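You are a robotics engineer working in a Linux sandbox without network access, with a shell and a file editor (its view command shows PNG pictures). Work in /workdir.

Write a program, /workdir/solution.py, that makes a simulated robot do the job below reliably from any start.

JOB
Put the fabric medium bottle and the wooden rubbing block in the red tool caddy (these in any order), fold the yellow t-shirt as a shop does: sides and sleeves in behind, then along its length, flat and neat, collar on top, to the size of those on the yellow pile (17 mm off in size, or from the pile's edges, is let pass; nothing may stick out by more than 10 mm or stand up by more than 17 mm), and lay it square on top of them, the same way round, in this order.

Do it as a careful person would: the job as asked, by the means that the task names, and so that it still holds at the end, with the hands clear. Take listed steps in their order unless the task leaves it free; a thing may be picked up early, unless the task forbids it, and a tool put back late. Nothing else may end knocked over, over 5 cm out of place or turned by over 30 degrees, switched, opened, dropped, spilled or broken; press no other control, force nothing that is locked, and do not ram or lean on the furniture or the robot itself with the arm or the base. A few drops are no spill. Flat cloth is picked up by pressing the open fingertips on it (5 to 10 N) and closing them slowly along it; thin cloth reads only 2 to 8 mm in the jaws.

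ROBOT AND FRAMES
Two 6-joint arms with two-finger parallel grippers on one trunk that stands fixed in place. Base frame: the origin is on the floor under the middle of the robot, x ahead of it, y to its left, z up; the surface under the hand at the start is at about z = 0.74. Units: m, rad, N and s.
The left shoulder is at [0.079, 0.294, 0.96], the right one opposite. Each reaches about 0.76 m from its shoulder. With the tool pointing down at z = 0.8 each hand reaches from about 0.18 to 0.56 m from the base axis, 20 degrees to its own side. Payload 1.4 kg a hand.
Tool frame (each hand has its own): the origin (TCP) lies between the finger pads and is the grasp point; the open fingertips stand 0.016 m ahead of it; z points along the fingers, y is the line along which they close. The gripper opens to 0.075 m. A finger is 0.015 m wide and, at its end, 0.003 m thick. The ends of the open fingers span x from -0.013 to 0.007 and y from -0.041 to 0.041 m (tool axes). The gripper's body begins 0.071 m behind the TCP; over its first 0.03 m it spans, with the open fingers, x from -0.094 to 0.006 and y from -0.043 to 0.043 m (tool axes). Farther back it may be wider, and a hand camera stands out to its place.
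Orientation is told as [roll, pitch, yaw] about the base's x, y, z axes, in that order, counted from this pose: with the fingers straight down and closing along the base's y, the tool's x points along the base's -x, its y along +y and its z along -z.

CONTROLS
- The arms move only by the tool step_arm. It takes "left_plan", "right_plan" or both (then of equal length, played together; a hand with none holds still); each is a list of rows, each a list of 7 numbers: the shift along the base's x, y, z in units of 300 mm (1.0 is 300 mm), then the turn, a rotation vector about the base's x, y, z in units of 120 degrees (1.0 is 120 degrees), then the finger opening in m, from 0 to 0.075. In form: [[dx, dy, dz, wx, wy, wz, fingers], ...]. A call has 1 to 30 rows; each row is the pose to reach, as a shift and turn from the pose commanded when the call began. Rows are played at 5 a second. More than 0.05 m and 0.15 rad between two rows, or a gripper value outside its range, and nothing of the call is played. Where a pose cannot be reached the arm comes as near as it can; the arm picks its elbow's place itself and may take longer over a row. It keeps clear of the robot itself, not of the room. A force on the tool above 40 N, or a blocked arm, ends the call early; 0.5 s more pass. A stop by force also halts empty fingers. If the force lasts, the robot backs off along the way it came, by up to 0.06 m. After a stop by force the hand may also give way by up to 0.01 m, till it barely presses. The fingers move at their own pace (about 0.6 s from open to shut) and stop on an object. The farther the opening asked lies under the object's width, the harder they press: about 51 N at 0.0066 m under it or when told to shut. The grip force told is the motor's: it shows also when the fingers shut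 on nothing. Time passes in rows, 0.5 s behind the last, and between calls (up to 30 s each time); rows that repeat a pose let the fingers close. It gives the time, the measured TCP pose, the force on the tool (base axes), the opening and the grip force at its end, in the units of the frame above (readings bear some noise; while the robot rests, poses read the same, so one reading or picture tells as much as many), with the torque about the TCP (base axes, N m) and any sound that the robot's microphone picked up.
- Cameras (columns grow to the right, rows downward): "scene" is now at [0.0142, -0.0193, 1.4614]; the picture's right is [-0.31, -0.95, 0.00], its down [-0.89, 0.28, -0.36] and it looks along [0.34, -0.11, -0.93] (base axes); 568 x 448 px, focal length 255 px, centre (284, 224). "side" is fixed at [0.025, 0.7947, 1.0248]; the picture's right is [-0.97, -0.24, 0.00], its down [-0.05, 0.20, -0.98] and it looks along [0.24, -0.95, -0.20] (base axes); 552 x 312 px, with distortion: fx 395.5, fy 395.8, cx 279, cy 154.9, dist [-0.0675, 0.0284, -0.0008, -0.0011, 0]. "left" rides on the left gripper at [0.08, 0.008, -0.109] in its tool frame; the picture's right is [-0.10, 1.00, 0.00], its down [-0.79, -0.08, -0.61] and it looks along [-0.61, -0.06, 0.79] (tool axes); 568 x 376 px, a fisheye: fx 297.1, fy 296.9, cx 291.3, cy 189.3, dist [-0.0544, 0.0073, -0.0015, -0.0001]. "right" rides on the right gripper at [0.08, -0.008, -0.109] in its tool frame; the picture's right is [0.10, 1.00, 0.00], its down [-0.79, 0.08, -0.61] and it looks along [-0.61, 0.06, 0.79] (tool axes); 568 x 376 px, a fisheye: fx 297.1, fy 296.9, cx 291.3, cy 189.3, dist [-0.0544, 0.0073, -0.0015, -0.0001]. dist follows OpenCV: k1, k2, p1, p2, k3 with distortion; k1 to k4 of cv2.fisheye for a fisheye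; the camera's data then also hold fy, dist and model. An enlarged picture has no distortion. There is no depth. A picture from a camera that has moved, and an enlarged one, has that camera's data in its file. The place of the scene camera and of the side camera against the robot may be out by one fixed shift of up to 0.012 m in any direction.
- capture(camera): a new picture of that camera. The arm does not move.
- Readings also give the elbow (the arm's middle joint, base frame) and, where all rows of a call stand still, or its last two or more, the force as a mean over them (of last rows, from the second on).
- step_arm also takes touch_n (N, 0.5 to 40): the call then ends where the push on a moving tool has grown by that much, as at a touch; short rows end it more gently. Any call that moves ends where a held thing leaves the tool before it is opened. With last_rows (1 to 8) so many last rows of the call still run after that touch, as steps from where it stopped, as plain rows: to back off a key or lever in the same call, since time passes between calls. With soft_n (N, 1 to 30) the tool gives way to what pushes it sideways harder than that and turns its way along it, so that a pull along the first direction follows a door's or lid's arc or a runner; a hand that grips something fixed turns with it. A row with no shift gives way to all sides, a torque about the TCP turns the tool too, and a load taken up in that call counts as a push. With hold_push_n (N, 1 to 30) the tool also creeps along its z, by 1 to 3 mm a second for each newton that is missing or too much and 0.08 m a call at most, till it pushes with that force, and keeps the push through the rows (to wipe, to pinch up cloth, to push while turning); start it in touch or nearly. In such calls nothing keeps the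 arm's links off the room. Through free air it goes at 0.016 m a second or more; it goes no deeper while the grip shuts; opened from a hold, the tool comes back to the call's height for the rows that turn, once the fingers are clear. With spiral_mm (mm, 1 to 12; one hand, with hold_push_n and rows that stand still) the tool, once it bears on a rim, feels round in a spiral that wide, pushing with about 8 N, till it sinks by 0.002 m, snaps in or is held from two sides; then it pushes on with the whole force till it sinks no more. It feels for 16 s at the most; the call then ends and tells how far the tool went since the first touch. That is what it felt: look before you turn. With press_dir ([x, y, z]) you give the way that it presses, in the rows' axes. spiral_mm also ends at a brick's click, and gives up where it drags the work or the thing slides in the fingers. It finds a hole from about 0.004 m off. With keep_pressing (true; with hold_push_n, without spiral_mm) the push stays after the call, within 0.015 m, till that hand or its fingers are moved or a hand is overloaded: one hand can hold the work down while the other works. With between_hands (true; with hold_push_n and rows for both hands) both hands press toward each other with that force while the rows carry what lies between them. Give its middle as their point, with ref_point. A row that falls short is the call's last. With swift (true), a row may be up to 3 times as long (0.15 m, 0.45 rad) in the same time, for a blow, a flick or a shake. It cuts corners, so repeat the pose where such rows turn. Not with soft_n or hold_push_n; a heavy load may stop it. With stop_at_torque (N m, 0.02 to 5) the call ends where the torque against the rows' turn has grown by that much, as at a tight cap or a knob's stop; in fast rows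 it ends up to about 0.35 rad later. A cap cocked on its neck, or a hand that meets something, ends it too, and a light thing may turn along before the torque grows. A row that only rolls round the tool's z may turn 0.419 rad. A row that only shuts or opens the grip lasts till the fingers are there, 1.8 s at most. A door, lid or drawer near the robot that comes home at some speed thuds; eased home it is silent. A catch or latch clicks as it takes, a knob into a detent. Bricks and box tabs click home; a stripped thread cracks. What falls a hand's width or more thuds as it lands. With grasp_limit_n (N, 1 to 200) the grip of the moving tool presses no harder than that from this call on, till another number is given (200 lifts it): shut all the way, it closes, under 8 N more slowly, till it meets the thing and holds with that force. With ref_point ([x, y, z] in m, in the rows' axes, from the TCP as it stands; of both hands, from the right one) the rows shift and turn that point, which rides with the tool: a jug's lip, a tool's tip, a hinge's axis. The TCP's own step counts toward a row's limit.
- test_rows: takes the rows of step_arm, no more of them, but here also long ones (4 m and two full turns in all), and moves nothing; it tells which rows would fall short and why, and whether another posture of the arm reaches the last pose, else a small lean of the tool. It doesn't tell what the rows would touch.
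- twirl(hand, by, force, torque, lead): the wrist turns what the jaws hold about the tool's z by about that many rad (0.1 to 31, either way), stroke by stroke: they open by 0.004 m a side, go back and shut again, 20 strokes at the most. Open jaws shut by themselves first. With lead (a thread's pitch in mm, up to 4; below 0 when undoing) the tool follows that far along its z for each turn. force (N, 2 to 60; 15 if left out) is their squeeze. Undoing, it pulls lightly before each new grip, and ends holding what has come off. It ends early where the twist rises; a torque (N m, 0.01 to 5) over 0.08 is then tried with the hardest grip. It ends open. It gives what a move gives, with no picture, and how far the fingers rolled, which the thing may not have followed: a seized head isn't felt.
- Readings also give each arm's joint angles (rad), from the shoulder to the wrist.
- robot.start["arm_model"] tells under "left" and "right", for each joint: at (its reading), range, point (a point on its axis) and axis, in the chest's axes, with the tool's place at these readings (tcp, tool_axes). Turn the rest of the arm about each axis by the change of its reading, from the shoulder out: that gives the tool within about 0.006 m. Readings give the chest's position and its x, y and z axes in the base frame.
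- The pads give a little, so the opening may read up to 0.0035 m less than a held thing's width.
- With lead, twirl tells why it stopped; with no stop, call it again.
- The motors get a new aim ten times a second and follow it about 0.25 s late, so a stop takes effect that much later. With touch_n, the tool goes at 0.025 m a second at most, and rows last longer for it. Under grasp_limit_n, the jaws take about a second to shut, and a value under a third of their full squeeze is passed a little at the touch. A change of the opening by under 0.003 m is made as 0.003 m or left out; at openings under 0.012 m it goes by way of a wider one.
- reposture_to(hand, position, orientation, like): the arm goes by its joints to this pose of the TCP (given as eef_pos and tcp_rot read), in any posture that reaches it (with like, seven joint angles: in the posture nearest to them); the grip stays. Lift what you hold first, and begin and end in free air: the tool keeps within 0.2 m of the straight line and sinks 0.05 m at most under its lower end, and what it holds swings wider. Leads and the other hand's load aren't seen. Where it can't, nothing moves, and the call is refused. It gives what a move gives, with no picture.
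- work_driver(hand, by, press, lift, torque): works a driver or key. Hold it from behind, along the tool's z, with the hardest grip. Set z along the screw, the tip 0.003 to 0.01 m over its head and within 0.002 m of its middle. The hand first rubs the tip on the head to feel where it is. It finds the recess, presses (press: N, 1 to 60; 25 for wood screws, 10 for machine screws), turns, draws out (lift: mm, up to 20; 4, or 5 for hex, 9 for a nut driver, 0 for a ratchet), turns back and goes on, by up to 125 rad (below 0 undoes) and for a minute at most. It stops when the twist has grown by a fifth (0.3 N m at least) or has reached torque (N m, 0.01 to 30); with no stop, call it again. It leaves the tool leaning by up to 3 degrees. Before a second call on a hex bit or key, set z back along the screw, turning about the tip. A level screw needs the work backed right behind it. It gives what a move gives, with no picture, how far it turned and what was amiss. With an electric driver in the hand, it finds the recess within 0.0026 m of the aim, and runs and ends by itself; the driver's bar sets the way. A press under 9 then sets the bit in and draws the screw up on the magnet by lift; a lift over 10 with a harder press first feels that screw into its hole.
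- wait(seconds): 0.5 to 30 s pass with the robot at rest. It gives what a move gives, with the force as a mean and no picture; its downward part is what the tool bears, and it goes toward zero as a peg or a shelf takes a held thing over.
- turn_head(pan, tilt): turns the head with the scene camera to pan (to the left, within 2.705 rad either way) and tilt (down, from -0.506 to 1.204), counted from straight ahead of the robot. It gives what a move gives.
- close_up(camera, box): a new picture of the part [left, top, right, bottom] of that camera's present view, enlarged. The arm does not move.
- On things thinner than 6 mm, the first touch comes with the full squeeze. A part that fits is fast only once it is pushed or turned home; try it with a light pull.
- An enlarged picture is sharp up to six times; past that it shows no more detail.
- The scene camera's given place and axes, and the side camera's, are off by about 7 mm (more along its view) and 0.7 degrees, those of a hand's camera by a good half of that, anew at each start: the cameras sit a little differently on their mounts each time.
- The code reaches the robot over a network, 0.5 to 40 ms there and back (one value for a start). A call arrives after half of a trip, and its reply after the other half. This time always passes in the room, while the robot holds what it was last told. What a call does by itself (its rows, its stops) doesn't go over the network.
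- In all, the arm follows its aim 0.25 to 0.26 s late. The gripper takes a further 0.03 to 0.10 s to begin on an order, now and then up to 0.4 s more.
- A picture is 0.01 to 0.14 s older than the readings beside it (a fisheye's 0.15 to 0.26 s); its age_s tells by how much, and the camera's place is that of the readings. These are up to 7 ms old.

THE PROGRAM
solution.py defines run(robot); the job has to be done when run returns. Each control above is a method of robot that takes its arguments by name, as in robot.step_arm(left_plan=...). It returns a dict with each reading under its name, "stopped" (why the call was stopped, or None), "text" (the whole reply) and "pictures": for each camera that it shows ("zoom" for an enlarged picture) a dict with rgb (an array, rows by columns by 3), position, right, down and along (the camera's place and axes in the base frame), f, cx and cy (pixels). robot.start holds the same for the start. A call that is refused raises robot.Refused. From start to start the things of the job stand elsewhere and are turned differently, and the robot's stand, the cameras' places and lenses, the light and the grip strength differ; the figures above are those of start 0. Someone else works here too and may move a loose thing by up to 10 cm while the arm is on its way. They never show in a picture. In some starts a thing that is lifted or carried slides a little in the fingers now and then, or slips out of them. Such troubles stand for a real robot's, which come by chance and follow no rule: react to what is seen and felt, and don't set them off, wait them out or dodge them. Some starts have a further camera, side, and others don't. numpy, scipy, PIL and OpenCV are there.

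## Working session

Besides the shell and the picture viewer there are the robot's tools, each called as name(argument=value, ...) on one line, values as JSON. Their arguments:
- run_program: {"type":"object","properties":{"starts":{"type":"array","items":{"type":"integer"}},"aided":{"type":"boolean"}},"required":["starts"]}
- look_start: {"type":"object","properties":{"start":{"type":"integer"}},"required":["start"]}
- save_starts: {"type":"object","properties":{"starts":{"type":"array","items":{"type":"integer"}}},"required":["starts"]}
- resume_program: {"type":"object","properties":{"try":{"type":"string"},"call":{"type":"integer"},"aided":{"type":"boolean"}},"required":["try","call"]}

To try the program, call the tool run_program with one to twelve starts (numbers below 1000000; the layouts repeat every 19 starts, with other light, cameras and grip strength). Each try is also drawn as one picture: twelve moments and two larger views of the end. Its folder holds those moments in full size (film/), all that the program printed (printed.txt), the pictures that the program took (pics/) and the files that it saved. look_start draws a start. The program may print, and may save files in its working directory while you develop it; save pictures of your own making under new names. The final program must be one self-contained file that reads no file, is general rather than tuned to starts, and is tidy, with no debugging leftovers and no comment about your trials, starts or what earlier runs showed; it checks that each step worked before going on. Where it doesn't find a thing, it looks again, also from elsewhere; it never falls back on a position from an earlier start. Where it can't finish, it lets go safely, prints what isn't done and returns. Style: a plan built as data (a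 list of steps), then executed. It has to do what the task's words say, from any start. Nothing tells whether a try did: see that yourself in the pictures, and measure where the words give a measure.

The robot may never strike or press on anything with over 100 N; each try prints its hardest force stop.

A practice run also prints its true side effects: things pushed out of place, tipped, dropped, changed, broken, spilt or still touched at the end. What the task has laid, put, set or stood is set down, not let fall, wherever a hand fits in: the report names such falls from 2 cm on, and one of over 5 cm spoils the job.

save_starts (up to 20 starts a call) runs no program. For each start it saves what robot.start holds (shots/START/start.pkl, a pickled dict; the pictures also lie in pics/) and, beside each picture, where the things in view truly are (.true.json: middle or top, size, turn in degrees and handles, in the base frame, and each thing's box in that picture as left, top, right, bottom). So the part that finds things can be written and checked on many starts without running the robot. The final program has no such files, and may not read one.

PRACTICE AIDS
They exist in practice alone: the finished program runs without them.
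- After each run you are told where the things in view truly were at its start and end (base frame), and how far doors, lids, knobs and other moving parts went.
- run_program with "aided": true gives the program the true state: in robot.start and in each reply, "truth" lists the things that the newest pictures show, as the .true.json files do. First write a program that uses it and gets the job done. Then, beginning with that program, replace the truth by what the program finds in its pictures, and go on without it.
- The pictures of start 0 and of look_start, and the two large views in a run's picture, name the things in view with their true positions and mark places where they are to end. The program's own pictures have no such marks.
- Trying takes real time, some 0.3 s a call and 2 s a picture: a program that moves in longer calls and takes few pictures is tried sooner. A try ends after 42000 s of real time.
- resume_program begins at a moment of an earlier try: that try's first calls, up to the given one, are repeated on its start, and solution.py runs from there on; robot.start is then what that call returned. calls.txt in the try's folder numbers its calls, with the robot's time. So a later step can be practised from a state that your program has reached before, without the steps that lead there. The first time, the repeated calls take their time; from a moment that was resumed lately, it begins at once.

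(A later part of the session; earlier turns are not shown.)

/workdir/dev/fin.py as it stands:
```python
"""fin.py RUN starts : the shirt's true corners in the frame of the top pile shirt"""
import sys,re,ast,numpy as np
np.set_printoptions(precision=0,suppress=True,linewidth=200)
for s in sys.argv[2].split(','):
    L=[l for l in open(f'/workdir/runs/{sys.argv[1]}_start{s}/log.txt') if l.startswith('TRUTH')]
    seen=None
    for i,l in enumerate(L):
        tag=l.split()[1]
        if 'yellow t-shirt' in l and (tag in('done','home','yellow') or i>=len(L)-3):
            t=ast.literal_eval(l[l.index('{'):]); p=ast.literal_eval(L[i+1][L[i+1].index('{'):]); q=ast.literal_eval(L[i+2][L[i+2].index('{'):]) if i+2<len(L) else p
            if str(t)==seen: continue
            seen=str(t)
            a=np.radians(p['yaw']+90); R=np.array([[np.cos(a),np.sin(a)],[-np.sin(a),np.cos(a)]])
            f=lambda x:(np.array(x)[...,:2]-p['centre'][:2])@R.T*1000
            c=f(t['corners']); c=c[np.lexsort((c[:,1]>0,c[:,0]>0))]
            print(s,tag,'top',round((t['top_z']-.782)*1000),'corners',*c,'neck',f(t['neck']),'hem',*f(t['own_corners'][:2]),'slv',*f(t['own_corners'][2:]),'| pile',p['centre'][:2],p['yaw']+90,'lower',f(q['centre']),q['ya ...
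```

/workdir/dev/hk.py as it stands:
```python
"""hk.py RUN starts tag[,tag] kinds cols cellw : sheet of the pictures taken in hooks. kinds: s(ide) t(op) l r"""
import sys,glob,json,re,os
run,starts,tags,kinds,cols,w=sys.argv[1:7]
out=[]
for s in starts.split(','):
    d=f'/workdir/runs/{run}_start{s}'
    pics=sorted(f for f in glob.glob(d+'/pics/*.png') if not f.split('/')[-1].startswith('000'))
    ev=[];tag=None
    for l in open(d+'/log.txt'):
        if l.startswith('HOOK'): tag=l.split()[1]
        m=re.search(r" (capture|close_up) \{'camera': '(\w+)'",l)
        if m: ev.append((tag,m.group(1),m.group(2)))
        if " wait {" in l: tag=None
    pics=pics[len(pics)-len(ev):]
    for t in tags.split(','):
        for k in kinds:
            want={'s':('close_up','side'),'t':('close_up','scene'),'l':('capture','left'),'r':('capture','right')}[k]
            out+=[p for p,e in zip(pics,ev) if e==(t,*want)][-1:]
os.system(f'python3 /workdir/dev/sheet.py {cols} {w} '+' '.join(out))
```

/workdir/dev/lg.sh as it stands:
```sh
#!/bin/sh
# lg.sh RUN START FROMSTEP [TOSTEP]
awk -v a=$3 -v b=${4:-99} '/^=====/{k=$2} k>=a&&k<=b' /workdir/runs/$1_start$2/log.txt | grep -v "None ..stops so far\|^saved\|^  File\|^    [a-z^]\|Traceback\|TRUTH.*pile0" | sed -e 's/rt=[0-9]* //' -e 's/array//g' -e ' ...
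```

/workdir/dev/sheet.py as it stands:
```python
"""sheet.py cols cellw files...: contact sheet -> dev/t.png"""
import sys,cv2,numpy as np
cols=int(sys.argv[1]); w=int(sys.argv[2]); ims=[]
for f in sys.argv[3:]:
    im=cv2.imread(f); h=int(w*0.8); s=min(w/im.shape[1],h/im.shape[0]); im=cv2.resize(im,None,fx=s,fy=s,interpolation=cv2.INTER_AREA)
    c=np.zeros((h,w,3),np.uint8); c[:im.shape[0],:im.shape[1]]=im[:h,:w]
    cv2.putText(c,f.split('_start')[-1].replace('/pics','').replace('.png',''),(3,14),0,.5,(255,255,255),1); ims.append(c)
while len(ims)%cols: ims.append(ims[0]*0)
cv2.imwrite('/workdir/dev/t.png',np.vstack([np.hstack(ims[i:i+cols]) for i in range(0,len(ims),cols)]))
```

```bash
cd /workdir; ls runs/042_start78/pics | tr '\n' ' '; echo; grep -n "close_up\|capture" runs/042_start78/log.txt | cut -c1-110 | sed -n 1,200p | grep -n "" | sed -n 30,75p
```

```text
000_left.json 000_left.png 000_right.json 000_right.png 000_scene.json 000_scene.png 000_side.json 000_side.png 007_scene.json 007_scene.png 008_zoom.json 008_zoom.png 011_left.json 011_left.png 013_right.json 013_right.png 019_scene.json 019_scene.png 020_zoom.json 020_zoom.png 021_zoom.json 021_zoom.png 024_left.json 024_left.png 028_left.json 028_left.png 041_left.json 041_left.png 052_zoom.json 052_zoom.png 053_zoom.json 053_zoom.png 056_left.json 056_left.png 060_left.json 060_left.png 072_left.json 072_left.png 083_zoom.json 083_zoom.png 084_zoom.json 084_zoom.png 085_zoom.json 085_zoom.png 089_left.json 089_left.png 106_zoom.json 106_zoom.png 110_left.json 110_left.png 121_zoom.json 121_zoom.png 125_right.json 125_right.png 149_side.json 149_side.png 150_zoom.json 150_zoom.png 152_zoom.json 152_zoom.png 155_left.json 155_left.png 156_right.json 156_right.png 164_left.json 164_left.png 165_right.json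 165_right.png 174_left.json 174_left.png 175_right.json 175_right.png 184_left.json 184_left.png 185_right.json 185_right.png 196_zoom.json 196_zoom.png 198_zoom.json 198_zoom.png 221_zoom.json 221_zoom.png 222_zoom.json 222_zoom.png 224_zoom.json 224_zoom.png 242_zoom.json 242_zoom.png 243_zoom.json 243_zoom.png 246_left.json 246_left.png 247_right.json 247_right.png 254_left.json 254_left.png 255_right.json 255_right.png 264_left.json 264_left.png 265_right.json 265_right.png 271_zoom.json 271_zoom.png 274_zoom.json 274_zoom.png 278_zoom.json 278_zoom.png 281_zoom.json 281_zoom.png 282_zoom.json 282_zoom.png 285_zoom.json 285_zoom.png 294_zoom.json 294_zoom.png 295_zoom.json 295_zoom.png 297_zoom.json 297_zoom.png 298_zoom.json 298_zoom.png 325_zoom.json 325_zoom.png 326_zoom.json 326_zoom.png 328_zoom.json 328_zoom.png 329_zoom.json 329_zoom.png 357_zoom.json 357_zoom.png 358_zoom.json 358_zoom.png 360_zoom.json 360_zoom.png 361_zoom.json 361_zoom.png 362_zoom.json 362_zoom.png 378_zoom.json 378_zoom.png 379_zoom.json 379_zoom.png 398_zoom.json 398_zoom.png 399_zoom.json 399_zoom.png 417_zoom.json 417_zoom.png 418_zoom.json 418_zoom.png 436_zoom.json 436_zoom.png 437_zoom.json 437_zoom.png 
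30:201:#141 t=None rt=1948 sight<pinch capture {'camera': 'right'}
31:215:#149 t=None rt=2054 sight<pinch capture {'camera': 'left'}
32:217:#150 t=None rt=2058 sight<pinch capture {'camera': 'right'}
33:232:#158 t=None rt=2172 sight<pinch capture {'camera': 'left'}
34:234:#159 t=None rt=2178 sight<pinch capture {'camera': 'right'}
35:249:#169 t=None rt=2528 fold_length close_up {'camera': 'side', 'box': [151, 133, 294, 234]}
36:260:#171 t=None rt=2532 look<see_folded close_up {'camera': 'scene', 'box': [237, 183, 402, 346]}
37:295:#191 t=None rt=3013 look<see_folded close_up {'camera': 'scene', 'box': [240, 128, 370, 251]}
38:299:#192 t=None rt=3016 push_shirt_out close_up {'camera': 'side', 'box': [44, 145, 211, 266]}
39:310:#194 t=None rt=3019 look<see_print close_up {'camera': 'scene', 'box': [402, 145, 568, 290]}
40:326:#210 t=None rt=3201 look<see_print close_up {'camera': 'scene', 'box': [231, 180, 419, 351]}
41:335:#211 t=None rt=3205 look<pile_view close_up {'camera': 'scene', 'box': [229, 183, 419, 356]}
42:338:#214 t=None rt=3223 sight<home_in capture {'camera': 'left'}
43:340:#215 t=None rt=3226 sight<home_in capture {'camera': 'right'}
44:351:#222 t=None rt=3490 sight<pinch capture {'camera': 'left'}
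45:353:#223 t=None rt=3501 sight<pinch capture {'camera': 'right'}
46:367:#231 t=None rt=3805 sight<pinch capture {'camera': 'left'}
47:369:#232 t=None rt=3818 sight<pinch capture {'camera': 'right'}
48:379:#238 t=None rt=4147 look<pile_view close_up {'camera': 'scene', 'box': [229, 183, 419, 356]}
49:383:#241 t=None rt=4232 look<pile_view close_up {'camera': 'scene', 'box': [229, 183, 419, 356]}
50:387:#244 t=None rt=4322 look<pile_view close_up {'camera': 'scene', 'box': [229, 183, 419, 356]}
51:391:#247 t=None rt=4407 look<pile_view close_up {'camera': 'scene', 'box': [229, 183, 419, 356]}
52:393:#248 t=None rt=4413 look<pile_view close_up {'camera': 'scene', 'box': [229, 183, 419, 356]}
53:399:#251 t=None rt=4500 look<pile_view close_up {'camera': 'scene', 'box': [229, 183, 419, 356]}
54:412:#260 t=None rt=4702 lay_on_pile close_up {'camera': 'side', 'box': [154, 132, 295, 232]}
55:413:#261 t=None rt=4703 look<lay_on_pile close_up {'camera': 'scene', 'box': [237, 190, 407, 345]}
56:424:#263 t=None rt=4708 look<pile_view close_up {'camera': 'scene', 'box': [229, 183, 419, 356]}
57:425:#264 t=None rt=4709 look<pile_view close_up {'camera': 'scene', 'box': [229, 183, 419, 356]}
58:450:#289 t=None rt=4953 square_sides close_up {'camera': 'side', 'box': [154, 132, 295, 232]}
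59:451:#290 t=None rt=4955 look<square_sides close_up {'camera': 'scene', 'box': [237, 190, 407, 345]}
60:456:#292 t=None rt=4959 look<pile_view close_up {'camera': 'scene', 'box': [229, 183, 419, 356]}
61:457:#293 t=None rt=4960 look<pile_view close_up {'camera': 'scene', 'box': [229, 183, 419, 356]}
62:483:#319 t=None rt=5227 square_sides close_up {'camera': 'side', 'box': [154, 132, 295, 232]}
63:484:#320 t=None rt=5228 look<square_sides close_up {'camera': 'scene', 'box': [237, 190, 407, 345]}
64:489:#322 t=None rt=5232 look<pile_view close_up {'camera': 'scene', 'box': [229, 183, 419, 356]}
65:491:#323 t=None rt=5233 look<pile_view close_up {'camera': 'scene', 'box': [229, 183, 419, 356]}
66:498:#324 t=None rt=5235 look<see_print close_up {'camera': 'scene', 'box': [229, 183, 419, 356]}
67:513:#339 t=None rt=5358 look<see_print close_up {'camera': 'scene', 'box': [277, 189, 483, 365]}
68:516:#340 t=None rt=5360 return_pile close_up {'camera': 'side', 'box': [140, 124, 271, 213]}
69:536:#357 t=None rt=5497 look<see_print close_up {'camera': 'scene', 'box': [320, 168, 529, 330]}
70:539:#358 t=None rt=5499 return_pile close_up {'camera': 'side', 'box': [121, 116, 243, 195]}
71:559:#375 t=None rt=5627 look<see_print close_up {'camera': 'scene', 'box': [364, 158, 568, 312]}
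72:562:#376 t=None rt=5629 return_pile close_up {'camera': 'side', 'box': [102, 110, 216, 181]}
73:582:#393 t=None rt=5754 look<see_print close_up {'camera': 'scene', 'box': [406, 151, 568, 299]}
74:585:#394 t=None rt=5756 return_pile close_up {'camera': 'side', 'box': [91, 104, 198, 169]}
```

```bash
cd /workdir; P=runs/042_start78/pics; python3 dev/sheet.py 3 520 $P/149_side.png $P/152_zoom.png $P/184_left.png $P/196_zoom.png $P/198_zoom.png $P/222_zoom.png $P/242_zoom.png $P/243_zoom.png $P/246_left.png; ls runs/042_start78/film; cat runs/042_start78/printed.txt | tail -5 | cut -c1-300; cat dev/dry.py | head -80
```

```text
00_0s.png
01_17s.png
02_35s.png
03_64s.png
04_89s.png
05_114s.png
06_145s.png
07_182s.png
08_229s.png
09_301s.png
10_376s.png
11_453s.png
"""kinematic dry run of the cloth steps with vision stubbed"""
import sys,pickle,time; sys.path[:0]=['/workdir/dev','/workdir']
import numpy as np, main as M
from main import *
np.set_printoptions(precision=3,suppress=True,linewidth=190)
XY=[(.193,-.14),(.243,-.19),(.293,-.29),(.193,-.19),(.343,-.14),(.193,-.19),(.243,-.14),(.293,-.19),(.293,-.24),(.343,-.19),(.243,-.19),(.243,-.24),(.193,-.24),(.343,-.14),(.293,-.29),(.243,-.24),(.293,-.14),(.193,-.24),(.193,-.09)]
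P=[(.338,-.506,10),(.424,-.567,-5),(.425,-.682,3),(.321,-.572,14),(.444,-.469,-2),(.379,-.571,-4),(.395,-.537,-5),(.44,-.583,-4),(.416,-.618,8),(.498,-.587,1),(.368,-.542,-5),(.406,-.611,10),(.345,-.611,5),(.501,-.533,5),(.483,-.669,-10),(.394,-.614,-16),(.391,-.537,-1),(.324,-.644,5),(.404,-.485,-1)]
LAY={k:XY[k]+P[k] for k in range(19)}; LAY[98]=(.343,-.24,.51,-.64,8); LAY[99]=(.293,-.29,.49,-.69,-12)
V='-v' in sys.argv; Q='-q' in sys.argv
class Mock:
    class Refused(Exception): pass
    def __init__(s):
        s.start=pickle.load(open('/workdir/shots/0/start.pkl','rb')); s.st=dict(s.start,stopped=None,text=''); s.t=0; s.reset()
    def reset(s): s.stat=dict(slackL=9,slackR=9,gap=9,room=9,turn=0)
    def pose(s,h):
        turn=Rotation.from_euler('xyz',s.st[h+'_tcp_rot']).as_matrix()@FINGERS_DOWN
        return np.array(s.st[h+'_eef_pos'])+turn@TCP_TO_TIP,turn
    def test_rows(s,**k): return {'text':'every row is in reach'}
    def reposture_to(s,hand,position,orientation,like):
        s.st[hand+'_eef_pos']=np.array(position); s.st[hand+'_tcp_rot']=np.array(orientation); s.cmd.pop(hand,None); return dict(s.st)
    cmd={}
    def step_arm(s,**kw):
        hs=[h for h in HANDS if h+'_plan' in kw]; base={h:(np.array(s.st[h+'_eef_pos'])-s.cmd.pop(h,0)*UP,Rotation.from_euler('xyz',s.st[h+'_tcp_rot'])) for h in hs}
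        n=len(kw[hs[0]+'_plan'])
        for i in range(n):
            for h in hs:
                r=kw[h+'_plan'][i]; p=base[h][0]+np.array(r[:3])*.3; R=Rotation.from_rotvec(np.array(r[3:6])*np.radians(120))*base[h][1]
                prev=np.array(kw[h+'_plan'][i-1]) if i else np.zeros(7)
                assert np.linalg.norm(np.array(r[:3])-prev[:3])*.3<.05,(h,i)
                turn=(R*Rotation.from_euler('xyz',s.st[h+'_tcp_rot']).inv()).magnitude(); assert turn<.15,turn
                s.st[h+'_eef_pos']=p; s.st[h+'_tcp_rot']=R.as_euler('xyz'); s.st[h+'_width']=max(r[6],.003); s.st[h+'_wrist_force']=[0,0,12]
                if 'hold_push_n' in kw: s.st[h+'_eef_pos']=p+((job.pile_top+.003 if action.__name__ in('fetch_pile',) else .7475)-s.pose(h)[0][2])*UP; s.cmd[h]=.006
            sh={h:arm_shape(h,s.pose(h)[0],s.pose(h)[1][None]) for h in HANDS}
            gap=(np.linalg.norm(sh['left'][0][0][:,None]-sh['right'][0][0],axis=2)-ARM_ROOM-ARM_ROOM[:,None]).min()
            room=min((np.linalg.norm((q:=sh[h][0][0][-len(PART_ROOM):])-np.clip(q,lo,hi),axis=1)-PART_ROOM).min() for h in HANDS for nm,(lo,hi) in [*job.arms.obstacles.items(),('p',PLATFORM)] if nm!='pile')
            if '-w' in sys.argv and room<-.004: print('      worst',action.__name__,min((round(float((r:=np.linalg.norm((q:=sh[h][0][0][-len(PART_ROOM):])-np.clip(q,lo,hi),axis=1)-PART_ROOM).min()),3),h,nm,int(r.argmin())) for h in HANDS for nm,(lo,hi) in [*job.arms.obstacles.items(),('p',PLATFORM)] if nm!='pile'),s.pose('left')[0])
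            for k,v in dict(slackL=sh['left'][1][0],slackR=sh['right'][1][0],gap=gap,room=room).items(): s.stat[k]=min(s.stat[k],round(float(v),3))
            if V and (i%3==2 or i==n-1 or min(sh[h][1][0] for h in hs)<.005):
                job.arms.reading=s.st; print('   ',*[f"{h[0]} {job.arms.measured(h).tip} {job.arms.measured(h).lean.round()} {s.st[h+'_width']:.3f}" for h in hs],round(gap,3),round(room,3),[round(float(sh[h][1][0]),3) for h in hs])
        s.t+=n*.2+.5; return dict(s.st)
M.print=lambda *a:None
exec(open('/workdir/dev/dry_stubs.py').read())
for k in [int(a) for a in sys.argv[1:] if a[0]!='-'] or LAY:
    x0,yc,px,py,pa=LAY[k]; m=Mock(); job=Job(m); job.arms.park(rise=0)
    job.shirt=Frame(np.array([x0,yc]),0.); job.table_edge=x0-.045; job.pile_home=Frame(np.array([px,py]),pa); job.set_pile(job.pile_home,PILE_Z)
    job.arms.obstacles['wall']=((-1,-2,0),(2,yc-.542,2)); job.avoid('caddy',np.array([x0+.155,yc+.385])+CORNERS*CADDY_SIZE,.78)
    job.avoid('bottle',np.array([x0+.105,yc+.393])+CORNERS*.024,.844)
    job.caddy=Frame(np.array([x0+.155,yc+.385]),0.)
    job.sight=lambda *a:None; job.hook=lambda *a:None
    print('==',k,LAY[k])
    for name,action,*a in PLAN[3:]:
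        m.reset(); t0=m.t; c0=time.process_time()
        if V: print(name)
        try: action(job,*a)
        except Trouble as e: print('  TROUBLE',name,e); break
        st=m.stat
        if not Q or min(st['slackL'],st['slackR'])<.012 or st['gap']<-.005 or st['room']<-.003:
            print(f'  {action.__name__:15s} t={m.t-t0:.0f} cpu={time.process_time()-c0:.1f}',m.stat,*([job.pile.origin,round(job.pile.angle)] if 'pile' in action.__name__ else [job.arms.aim[h].tip for h in HANDS]+[job.arms.aim[h].lean.round() for h in HANDS] if 'take' in action.__name__ else []))
```

View /workdir/dev/t.png

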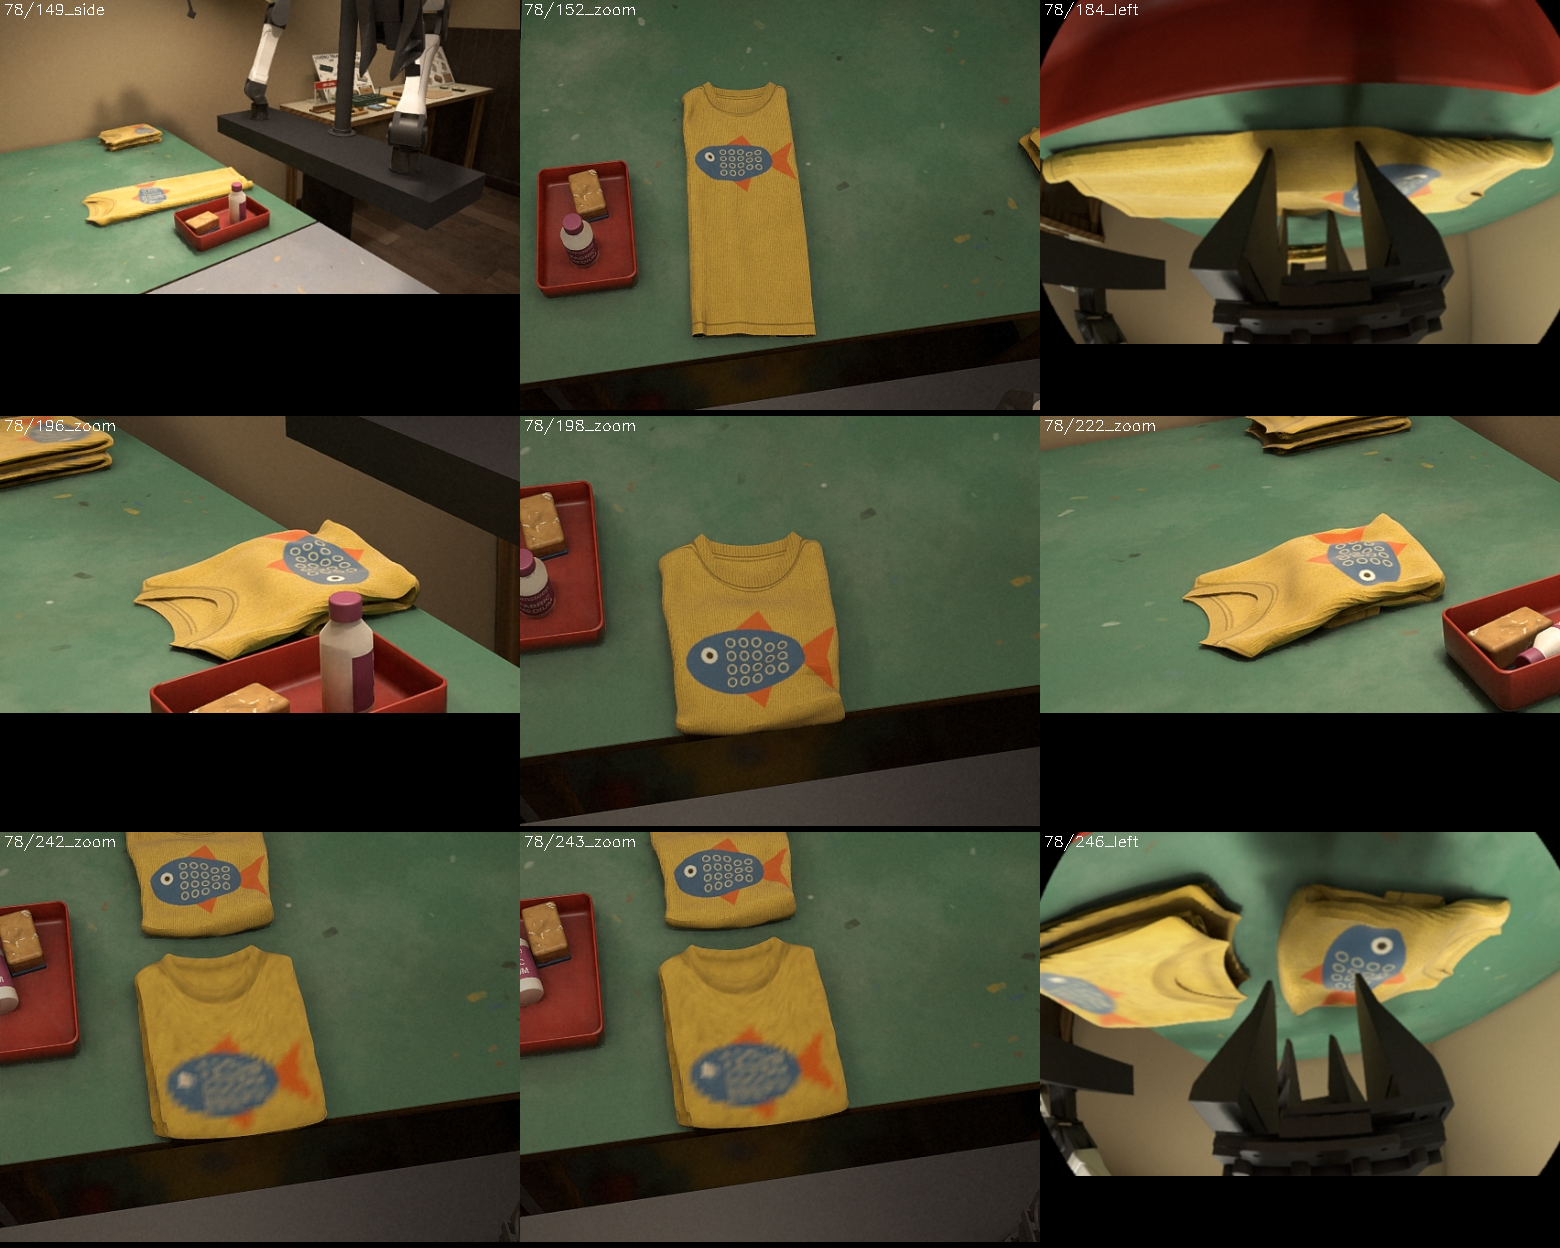

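```bash
cd /workdir; for s in 78 60 66 32 37 34; do echo "== $s"; W=170 dev/lg.sh 042 $s 11 11 | grep -E "touch_down|push_pile<" | awk '/touch_down/{last=$0} /push_pile</{if(last!=""){print last; print $0; last=""}}' | sed -E 's/t=[0-9.]+ //; s/ w=.*//' | cut -c1-130; done; cat dev/dry_stubs.py
```

```text
== 78
#333 touch_down<feel_for_table n=3 R p=[ 0.3131 -0.0024 0.742 ] e=[-1 0 6] lean=[88 8 -1] F=[1.5, 1.9, 6.2]
#334 push_pile<return_pile n=8 R p=[ 0.2984 -0.1471 0.7459] e=[-3 1 2] lean=[97 8 -1] F=[2.5, 4.2, -2.4]
#350 touch_down<feel_for_table n=3 R p=[ 0.3361 -0.1103 0.7402] e=[0 0 6] lean=[95 -8 -1] F=[-1.7, -0.8, 9.2]
#351 push_pile<return_pile n=11 R p=[ 0.3367 -0.2917 0.7423] e=[-4 1 0] lean=[103 -8 -1] F=[3.9, 2.4, -4.0]
#368 touch_down<feel_for_table n=3 R p=[ 0.3367 -0.2595 0.7387] e=[-1 -1 6] lean=[101 -8 -2] F=[-2.0, 1.3, 15.5]
#369 push_pile<return_pile n=11 R p=[ 0.3724 -0.4348 0.7444] e=[1 0 4] lean=[100 -8 -3] F=[-4.2, 2.4, 1.2]
#386 touch_down<feel_for_table n=3 R p=[ 0.3816 -0.401 0.7385] e=[-2 0 6] lean=[97 -8 -2] F=[-7.2, 2.3, 13.5]
#387 push_pile<return_pile n=11 R p=[ 0.4139 -0.58 0.7436] e=[2 0 3] lean=[83 -8 -3] F=[-5.1, 4.5, 2.1]
== 60
#290 touch_down<feel_for_table n=3 R p=[0.3753 0.032 0.7468] e=[0 0 6] lean=[89 -4 1] F=[-7.8, -7.5, 8.2]
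#291 push_pile<return_pile n=9 R p=[ 0.3794 -0.1227 0.7472] e=[ 1 1 -2] lean=[82 -4 2] F=[4.6, 4.8, -2.0]
#307 touch_down<feel_for_table n=3 R p=[ 0.3785 -0.0918 0.7446] e=[2 0 6] lean=[82 -8 1] F=[-5.4, -2.5, 7.7]
#308 push_pile<return_pile n=12 R p=[ 0.3464 -0.2895 0.7446] e=[-3 6 -2] lean=[80 -7 2] F=[2.2, 1.7, -2.2]
#325 touch_down<feel_for_table n=3 R p=[ 0.348 -0.2564 0.7416] e=[-1 0 6] lean=[80 -8 2] F=[-3.9, -0.4, 10.4]
#326 push_pile<return_pile n=12 R p=[ 0.3024 -0.4018 0.7419] e=[0 0 0] lean=[85 3 2] F=[-2.4, 1.8, 7.2]
#343 touch_down<feel_for_table n=3 R p=[ 0.3108 -0.3654 0.7406] e=[-2 0 6] lean=[87 -8 4] F=[-1.2, 2.0, 9.8]
#344 push_pile<return_pile n=7 R p=[ 0.2941 -0.4655 0.7449] e=[-5 2 2] lean=[90 -7 4] F=[-3.4, 1.6, 2.2]
== 66
#323 touch_down<feel_for_table n=3 R p=[0.3358 0.0498 0.7464] e=[1 0 6] lean=[89 -8 0] F=[-6.0, -6.3, 7.5]
#324 push_pile<return_pile n=9 R p=[ 0.3077 -0.1111 0.746 ] e=[-7 -1 -2] lean=[104 -8 2] F=[1.6, 4.6, -1.8]
#341 touch_down<feel_for_table n=3 R p=[ 0.3176 -0.0822 0.7423] e=[ 0 -2 6] lean=[105 -8 1] F=[-2.2, -2.9, 6.9]
#342 push_pile<return_pile n=14 R p=[ 0.3669 -0.3117 0.7457] e=[-5 1 1] lean=[119 -7 2] F=[1.6, 1.2, -2.4]
#360 touch_down<feel_for_table n=3 R p=[ 0.3855 -0.2689 0.7414] e=[-2 0 6] lean=[122 -8 2] F=[-1.2, 1.6, 6.5]
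#361 push_pile<return_pile n=13 R p=[ 0.5244 -0.4769 0.7501] e=[ 4 -1 7] lean=[96 -8 1] F=[-7.2, 2.6, 1.5]
== 32
#329 touch_down<feel_for_table n=3 R p=[0.3434 0.0644 0.7437] e=[-2 0 6] lean=[88 -4 0] F=[1.1, 2.5, 7.5]
#330 push_pile<return_pile n=9 R p=[ 0.3148 -0.0981 0.7451] e=[-5 1 -1] lean=[104 -4 1] F=[2.8, 4.0, -2.6]
#347 touch_down<feel_for_table n=3 R p=[ 0.3175 -0.0636 0.7413] e=[-1 0 6] lean=[106 -8 -2] F=[-4.1, -3.0, 7.4]
#348 push_pile<return_pile n=13 R p=[ 0.3671 -0.2754 0.7447] e=[-5 -1 1] lean=[120 -8 -1] F=[4.8, 2.5, -4.3]
#367 touch_down<feel_for_table n=3 R p=[ 0.3897 -0.2261 0.7382] e=[-1 -1 6] lean=[123 -8 -2] F=[-4.0, 1.2, 14.4]
#368 push_pile<return_pile n=12 R p=[ 0.5245 -0.4103 0.7443] e=[5 2 4] lean=[99 -8 -4] F=[-6.6, 1.1, 2.5]
== 37
#328 touch_down<feel_for_table n=3 R p=[0.3372 0.0294 0.745 ] e=[-1 0 6] lean=[90 -8 -1] F=[-2.4, -1.8, 6.7]
#329 push_pile<return_pile n=9 R p=[ 0.3208 -0.124 0.7452] e=[-6 2 -2] lean=[99 -8 0] F=[2.8, 4.5, -2.1]
#346 touch_down<feel_for_table n=3 R p=[ 0.3247 -0.0825 0.7427] e=[-3 0 6] lean=[91 -8 0] F=[-1.2, -1.0, 7.1]
#347 push_pile<return_pile n=10 R p=[ 0.3096 -0.2568 0.7457] e=[-7 2 1] lean=[108 -7 0] F=[3.6, 3.6, -2.6]
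#364 touch_down<feel_for_table n=3 R p=[ 0.3352 -0.2116 0.7413] e=[-1 1 6] lean=[101 -8 0] F=[-2.7, 0.6, 9.5]
#365 push_pile<return_pile n=11 R p=[ 0.3687 -0.3844 0.7474] e=[-1 2 4] lean=[99 -8 -1] F=[-4.4, 2.0, 2.2]
== 34
#367 touch_down<feel_for_table n=3 R p=[0.3498 0.0119 0.7403] e=[2 0 6] lean=[93 0 2] F=[-3.2, -2.7, 6.5]
#368 push_pile<return_pile n=9 R p=[ 0.349 -0.1264 0.7432] e=[-2 2 1] lean=[98 0 3] F=[3.0, 4.7, -2.3]
#385 touch_down<feel_for_table n=3 R p=[ 0.3593 -0.0897 0.7397] e=[ 0 -1 6] lean=[96 -8 2] F=[-2.1, -0.6, 6.3]
#386 push_pile<return_pile n=13 R p=[ 0.3755 -0.3126 0.7414] e=[-3 3 0] lean=[98 -7 3] F=[3.4, 1.7, -2.2]
#404 touch_down<feel_for_table n=3 R p=[ 0.3944 -0.2738 0.7384] e=[-2 0 6] lean=[97 -8 2] F=[-3.3, 0.7, 6.6]
#405 push_pile<return_pile n=14 R p=[ 0.4284 -0.5105 0.7452] e=[3 3 5] lean=[79 -8 1] F=[-5.9, 3.8, 1.8]
E0=np.zeros((0,5))
M.locate_shirt=lambda job,g,o:(g,None); M.see_pile=lambda job,near:Frame(near,job.pile.angle if np.allclose(near,job.pile.origin) else job.shirt.angle)
def ms(job): job.marks=np.array([(0,0),(-.174,.017)]); return .184,E0
def mp(job): job.packet_length=.23; job.packet_edges=E0
M.measure_strip=ms; M.measure_packet=mp; M.near_end=lambda job,v:E0; M.pile_view=lambda job:None; M.fit_outline=lambda *a,**k:None
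M.find_neck=lambda view,g,z:g.origin
def fp(job,e):
    job.__dict__['fp']=job.__dict__.get('fp',0)+1
    if '-m' in sys.argv and job.fp in (2,5):
        job.set_pile(Frame(job.pile.at((-.03,0)),job.pile.angle+8),PILE_Z); return True
    return False
M.follow_pile=fp
def sp(job,near,z):
    if '-p' in sys.argv: print('      pile',job.pile.origin,round(job.pile.angle),job.arms.aim['right'].lean)
    return job.pile,None
M.see_print=sp
Job.look=lambda job,box:None
if '-l' in sys.argv:
    _pl=M.pressing_lean
    def pl(job,hand,point):
        r=_pl(job,hand,point)
        if hand=='left': print('   ',action.__name__,hand,point,r)
        return r
    M.pressing_lean=pl
# ---- frictionless pushing of the pile
import os
PH=dict(c=float(os.environ.get('C',.12)),off=float(os.environ.get('OFF',.007)),side=float(os.environ.get('SIDE',.1105)))
_sa=Mock.step_arm
def sa(s,**kw):
    if action.__name__!='return_pile' or 'right_plan' not in kw: return _sa(s,**kw)
    p0,R0=s.pose('right'); base=(np.array(s.st['right_eef_pos']),Rotation.from_euler('xyz',s.st['right_tcp_rot'])); r=_sa(s,**kw)
    if 'hold_push_n' in kw: return r
    F=[np.array([p0+k*.0375*R0[:,1] for k in(1,-1)])]
    for row in kw['right_plan']:
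        R=(Rotation.from_rotvec(np.array(row[3:6])*np.radians(120))*base[1]).as_matrix()@FINGERS_DOWN
        p=base[0]+np.array(row[:3])*.3+R@TCP_TO_TIP; F.append(np.array([p+k*.0375*R[:,1] for k in(1,-1)]))
    for a,b in zip(F,F[1:]):
        for t in np.linspace(0,1,40):
            f=a+t*(b-a)
            if f[:,2].mean()>.765: continue
            for _ in range(6):
                uv=s.true.local(f); pen=np.maximum(PH['side']-uv[:,1],0)*(abs(uv[:,0])<.115)*(uv[:,1]>.05)
                if pen.max()<1e-5: break
                d=pen.sum()*.4; m=-((uv[:,0]-PH['off'])*pen).sum()*.4/PH['c']**2
                c=s.true.at((PH['off'],-d)); s.true=Frame(c,s.true.angle+np.degrees(m)).shifted((-PH['off'],0))
    return r
Mock.step_arm=sa
def sp(job,near,z):
    m=job.robot
    if not hasattr(m,'true'): m.true=job.pile
    if '-p' in sys.argv: print('      pile',m.true.origin,round(m.true.angle),'thought',job.pile.origin,round(job.pile.angle))
    return m.true,None
M.see_print=sp
_ft=M.feel_for_table
def ft(job,pose):
    if '-p' in sys.argv: print('      start',job.pile.local(pose.tip),pose.lean.round(),'rim %.3f'%rim_room(job,pose))
    return _ft(job,pose)-.006
M.feel_for_table=ft
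action=survey
_n=[0]
def _over(job):
    _n[0]+=1; return {1:.015,-1:.015} if _n[0]%4 in(1,2) else {1:0,-1:0}
M.overhangs=_over
```

```bash
cd /workdir; python3 dev/hk.py 042 78,60,66,32,37,34 patted st 4 460; python3 dev/fin.py 042 78,60,66,32,37,34 | cut -c1-220
```

```text
78 done top 34 corners [-125.  -73.] [-111.   80.] [  74. -104.] [72. 92.] neck [ 87. -14.] hem [84.  4.] [ 75. -25.] slv [29. 60.] [ 30. -56.] | pile [0.346, -0.13] -1.0 lower [10.  1.] -3.0
78 home top 33 corners [-124.  -73.] [-110.   82.] [ 76. -94.] [72. 93.] neck [ 88. -13.] hem [84.  5.] [ 77. -24.] slv [30. 60.] [ 30. -55.] | pile [0.348, -0.252] 6.0 lower [14.  6.] -3.0
78 home top 33 corners [-124.  -73.] [-110.   82.] [ 77. -95.] [72. 94.] neck [ 88. -12.] hem [84.  5.] [ 77. -23.] slv [29. 61.] [ 31. -54.] | pile [0.362, -0.396] 13.0 lower [13.  9.] -3.0
78 home top 33 corners [-124.  -73.] [-110.   82.] [ 76. -95.] [73. 94.] neck [ 88. -13.] hem [84.  5.] [ 76. -23.] slv [30. 60.] [ 31. -54.] | pile [0.388, -0.538] 9.0 lower [13.  8.] -3.0
78 home top 33 corners [-124.  -74.] [-111.   82.] [ 76. -94.] [71. 95.] neck [ 88. -12.] hem [84.  6.] [ 76. -23.] slv [29. 61.] [ 31. -54.] | pile [0.397, -0.68] -8.0 lower [11. -4.] -3.0
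60 done top 31 corners [-111.  -70.] [-116.   87.] [ 82. -98.] [ 84. 103.] neck [99. -1.] hem [88. 46.] [81. -2.] slv [41. 61.] [ 18. -64.] | pile [0.366, -0.106] 0.0 lower [10.  2.] -3.0
60 home top 34 corners [-110.  -71.] [-113.   89.] [ 83. -94.] [ 84. 101.] neck [100.  -1.] hem [89. 44.] [81. -2.] slv [43. 59.] [ 19. -65.] | pile [0.358, -0.227] -9.0 lower [10. -1.] -1.0
60 home top 33 corners [-111.  -70.] [-113.   91.] [ 82. -95.] [ 85. 101.] neck [100.  -2.] hem [89. 44.] [81. -3.] slv [42. 59.] [ 18. -65.] | pile [0.334, -0.396] -11.0 lower [10. -0.] -1.0
60 home top 32 corners [-110.  -72.] [-114.   89.] [ 83. -95.] [ 85. 102.] neck [100.  -1.] hem [90. 44.] [82. -3.] slv [43. 60.] [ 19. -65.] | pile [0.317, -0.504] -5.0 lower [11. -0.] -2.0
60 home top 32 corners [-111.  -72.] [-115.   89.] [ 83. -94.] [ 84. 103.] neck [100.  -1.] hem [89. 45.] [81. -2.] slv [42. 60.] [ 19. -64.] | pile [0.318, -0.569] 0.0 lower [10.  4.] -2.0
66 done top 29 corners [-105.  -85.] [-125.   84.] [107. -78.] [94. 97.] neck [107.   9.] hem [56. 77.] [82. 12.] slv [36. 79.] [ 35. -47.] | pile [0.349, -0.083] -1.0 lower [10.  2.] -3.0
66 home top 35 corners [-103.  -87.] [-126.   83.] [108. -78.] [95. 91.] neck [107.   9.] hem [55. 78.] [82. 13.] slv [35. 79.] [ 36. -47.] | pile [0.359, -0.217] 8.0 lower [12. 18.] 4.0
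66 home top 34 corners [-104.  -86.] [-126.   85.] [107. -79.] [95. 90.] neck [106.   8.] hem [56. 77.] [81. 12.] slv [36. 78.] [ 34. -48.] | pile [0.435, -0.405] 26.0 lower [8. 8.] 3.0
66 home top 34 corners [-105.  -86.] [-127.   83.] [108. -78.] [95. 91.] neck [106.   9.] hem [54. 78.] [81. 13.] slv [34. 78.] [ 35. -48.] | pile [0.501, -0.591] 1.0 lower [12. 16.] 4.0
32 done top 32 corners [-115.  -90.] [-109.   71.] [  68. -120.] [102.  77.] neck [97.  3.] hem [101.  23.] [ 79. -68.] slv [28. 48.] [ 28. -59.] | pile [0.352, -0.083] -3.0 lower [10.  2.] -2.0
32 home top 32 corners [-115.  -91.] [-109.   73.] [ 88. -93.] [102.  77.] neck [98.  3.] hem [101.  24.] [ 77. -67.] slv [28. 47.] [ 29. -58.] | pile [0.359, -0.199] 20.0 lower [14.  4.] -6.0
32 home top 32 corners [-114.  -93.] [-109.   72.] [ 88. -93.] [102.  77.] neck [98.  3.] hem [101.  24.] [ 77. -67.] slv [28. 47.] [ 29. -58.] | pile [0.434, -0.362] 36.0 lower [ 9. -3.] -6.0
32 home top 32 corners [-115.  -91.] [-108.   72.] [ 89. -92.] [103.  77.] neck [98.  4.] hem [102.  24.] [ 78. -68.] slv [28. 47.] [ 30. -59.] | pile [0.503, -0.525] 15.0 lower [16.  7.] -5.0
37 done top 34 corners [-120.  -73.] [-118.   87.] [  84. -103.] [92. 82.] neck [ 97. -26.] hem [67. 50.] [ 81. -21.] slv [26. 70.] [ 26. -57.] | pile [0.348, -0.107] 1.0 lower [14. -9.] -3.0
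37 home top 32 corners [-118.  -76.] [-115.   91.] [ 86. -99.] [94. 82.] neck [ 98. -24.] hem [67. 51.] [ 82. -18.] slv [26. 70.] [ 28. -56.] | pile [0.348, -0.223] 1.0 lower [16. -3.] -1.0
37 home top 33 corners [-119.  -75.] [-115.   92.] [ 85. -99.] [95. 82.] neck [ 97. -24.] hem [68. 50.] [ 81. -19.] slv [26. 70.] [ 28. -56.] | pile [0.357, -0.35] 12.0 lower [18.  2.] -2.0
37 home top 33 corners [-119.  -74.] [-115.   93.] [  86. -100.] [95. 82.] neck [ 98. -24.] hem [69. 50.] [ 81. -19.] slv [28. 70.] [ 27. -56.] | pile [0.369, -0.481] 3.0 lower [18. -1.] -2.0
34 done top 31 corners [-118.  -77.] [-107.   87.] [  80. -105.] [83. 92.] neck [ 94. -17.] hem [77. -9.] [ 85. -37.] slv [25. 57.] [ 35. -52.] | pile [0.359, -0.112] 4.0 lower [ 17. -22.] -5.0
34 home top 31 corners [-110.  -85.] [-107.   86.] [ 84. -98.] [83. 94.] neck [ 96. -14.] hem [79. -8.] [ 87. -34.] slv [25. 57.] [ 37. -51.] | pile [0.37, -0.226] 7.0 lower [25.  4.] -1.0
34 home top 31 corners [-117.  -77.] [-106.   89.] [ 83. -99.] [84. 94.] neck [ 95. -14.] hem [78. -8.] [ 86. -34.] slv [26. 59.] [ 37. -50.] | pile [0.393, -0.412] 9.0 lower [24.  5.] -2.0
34 home top 31 corners [-116.  -79.] [-107.   87.] [ 83. -98.] [82. 94.] neck [ 95. -14.] hem [78. -7.] [ 86. -34.] slv [25. 59.] [ 37. -50.] | pile [0.388, -0.6] -12.0 lower [22. -6.] -2.0
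```

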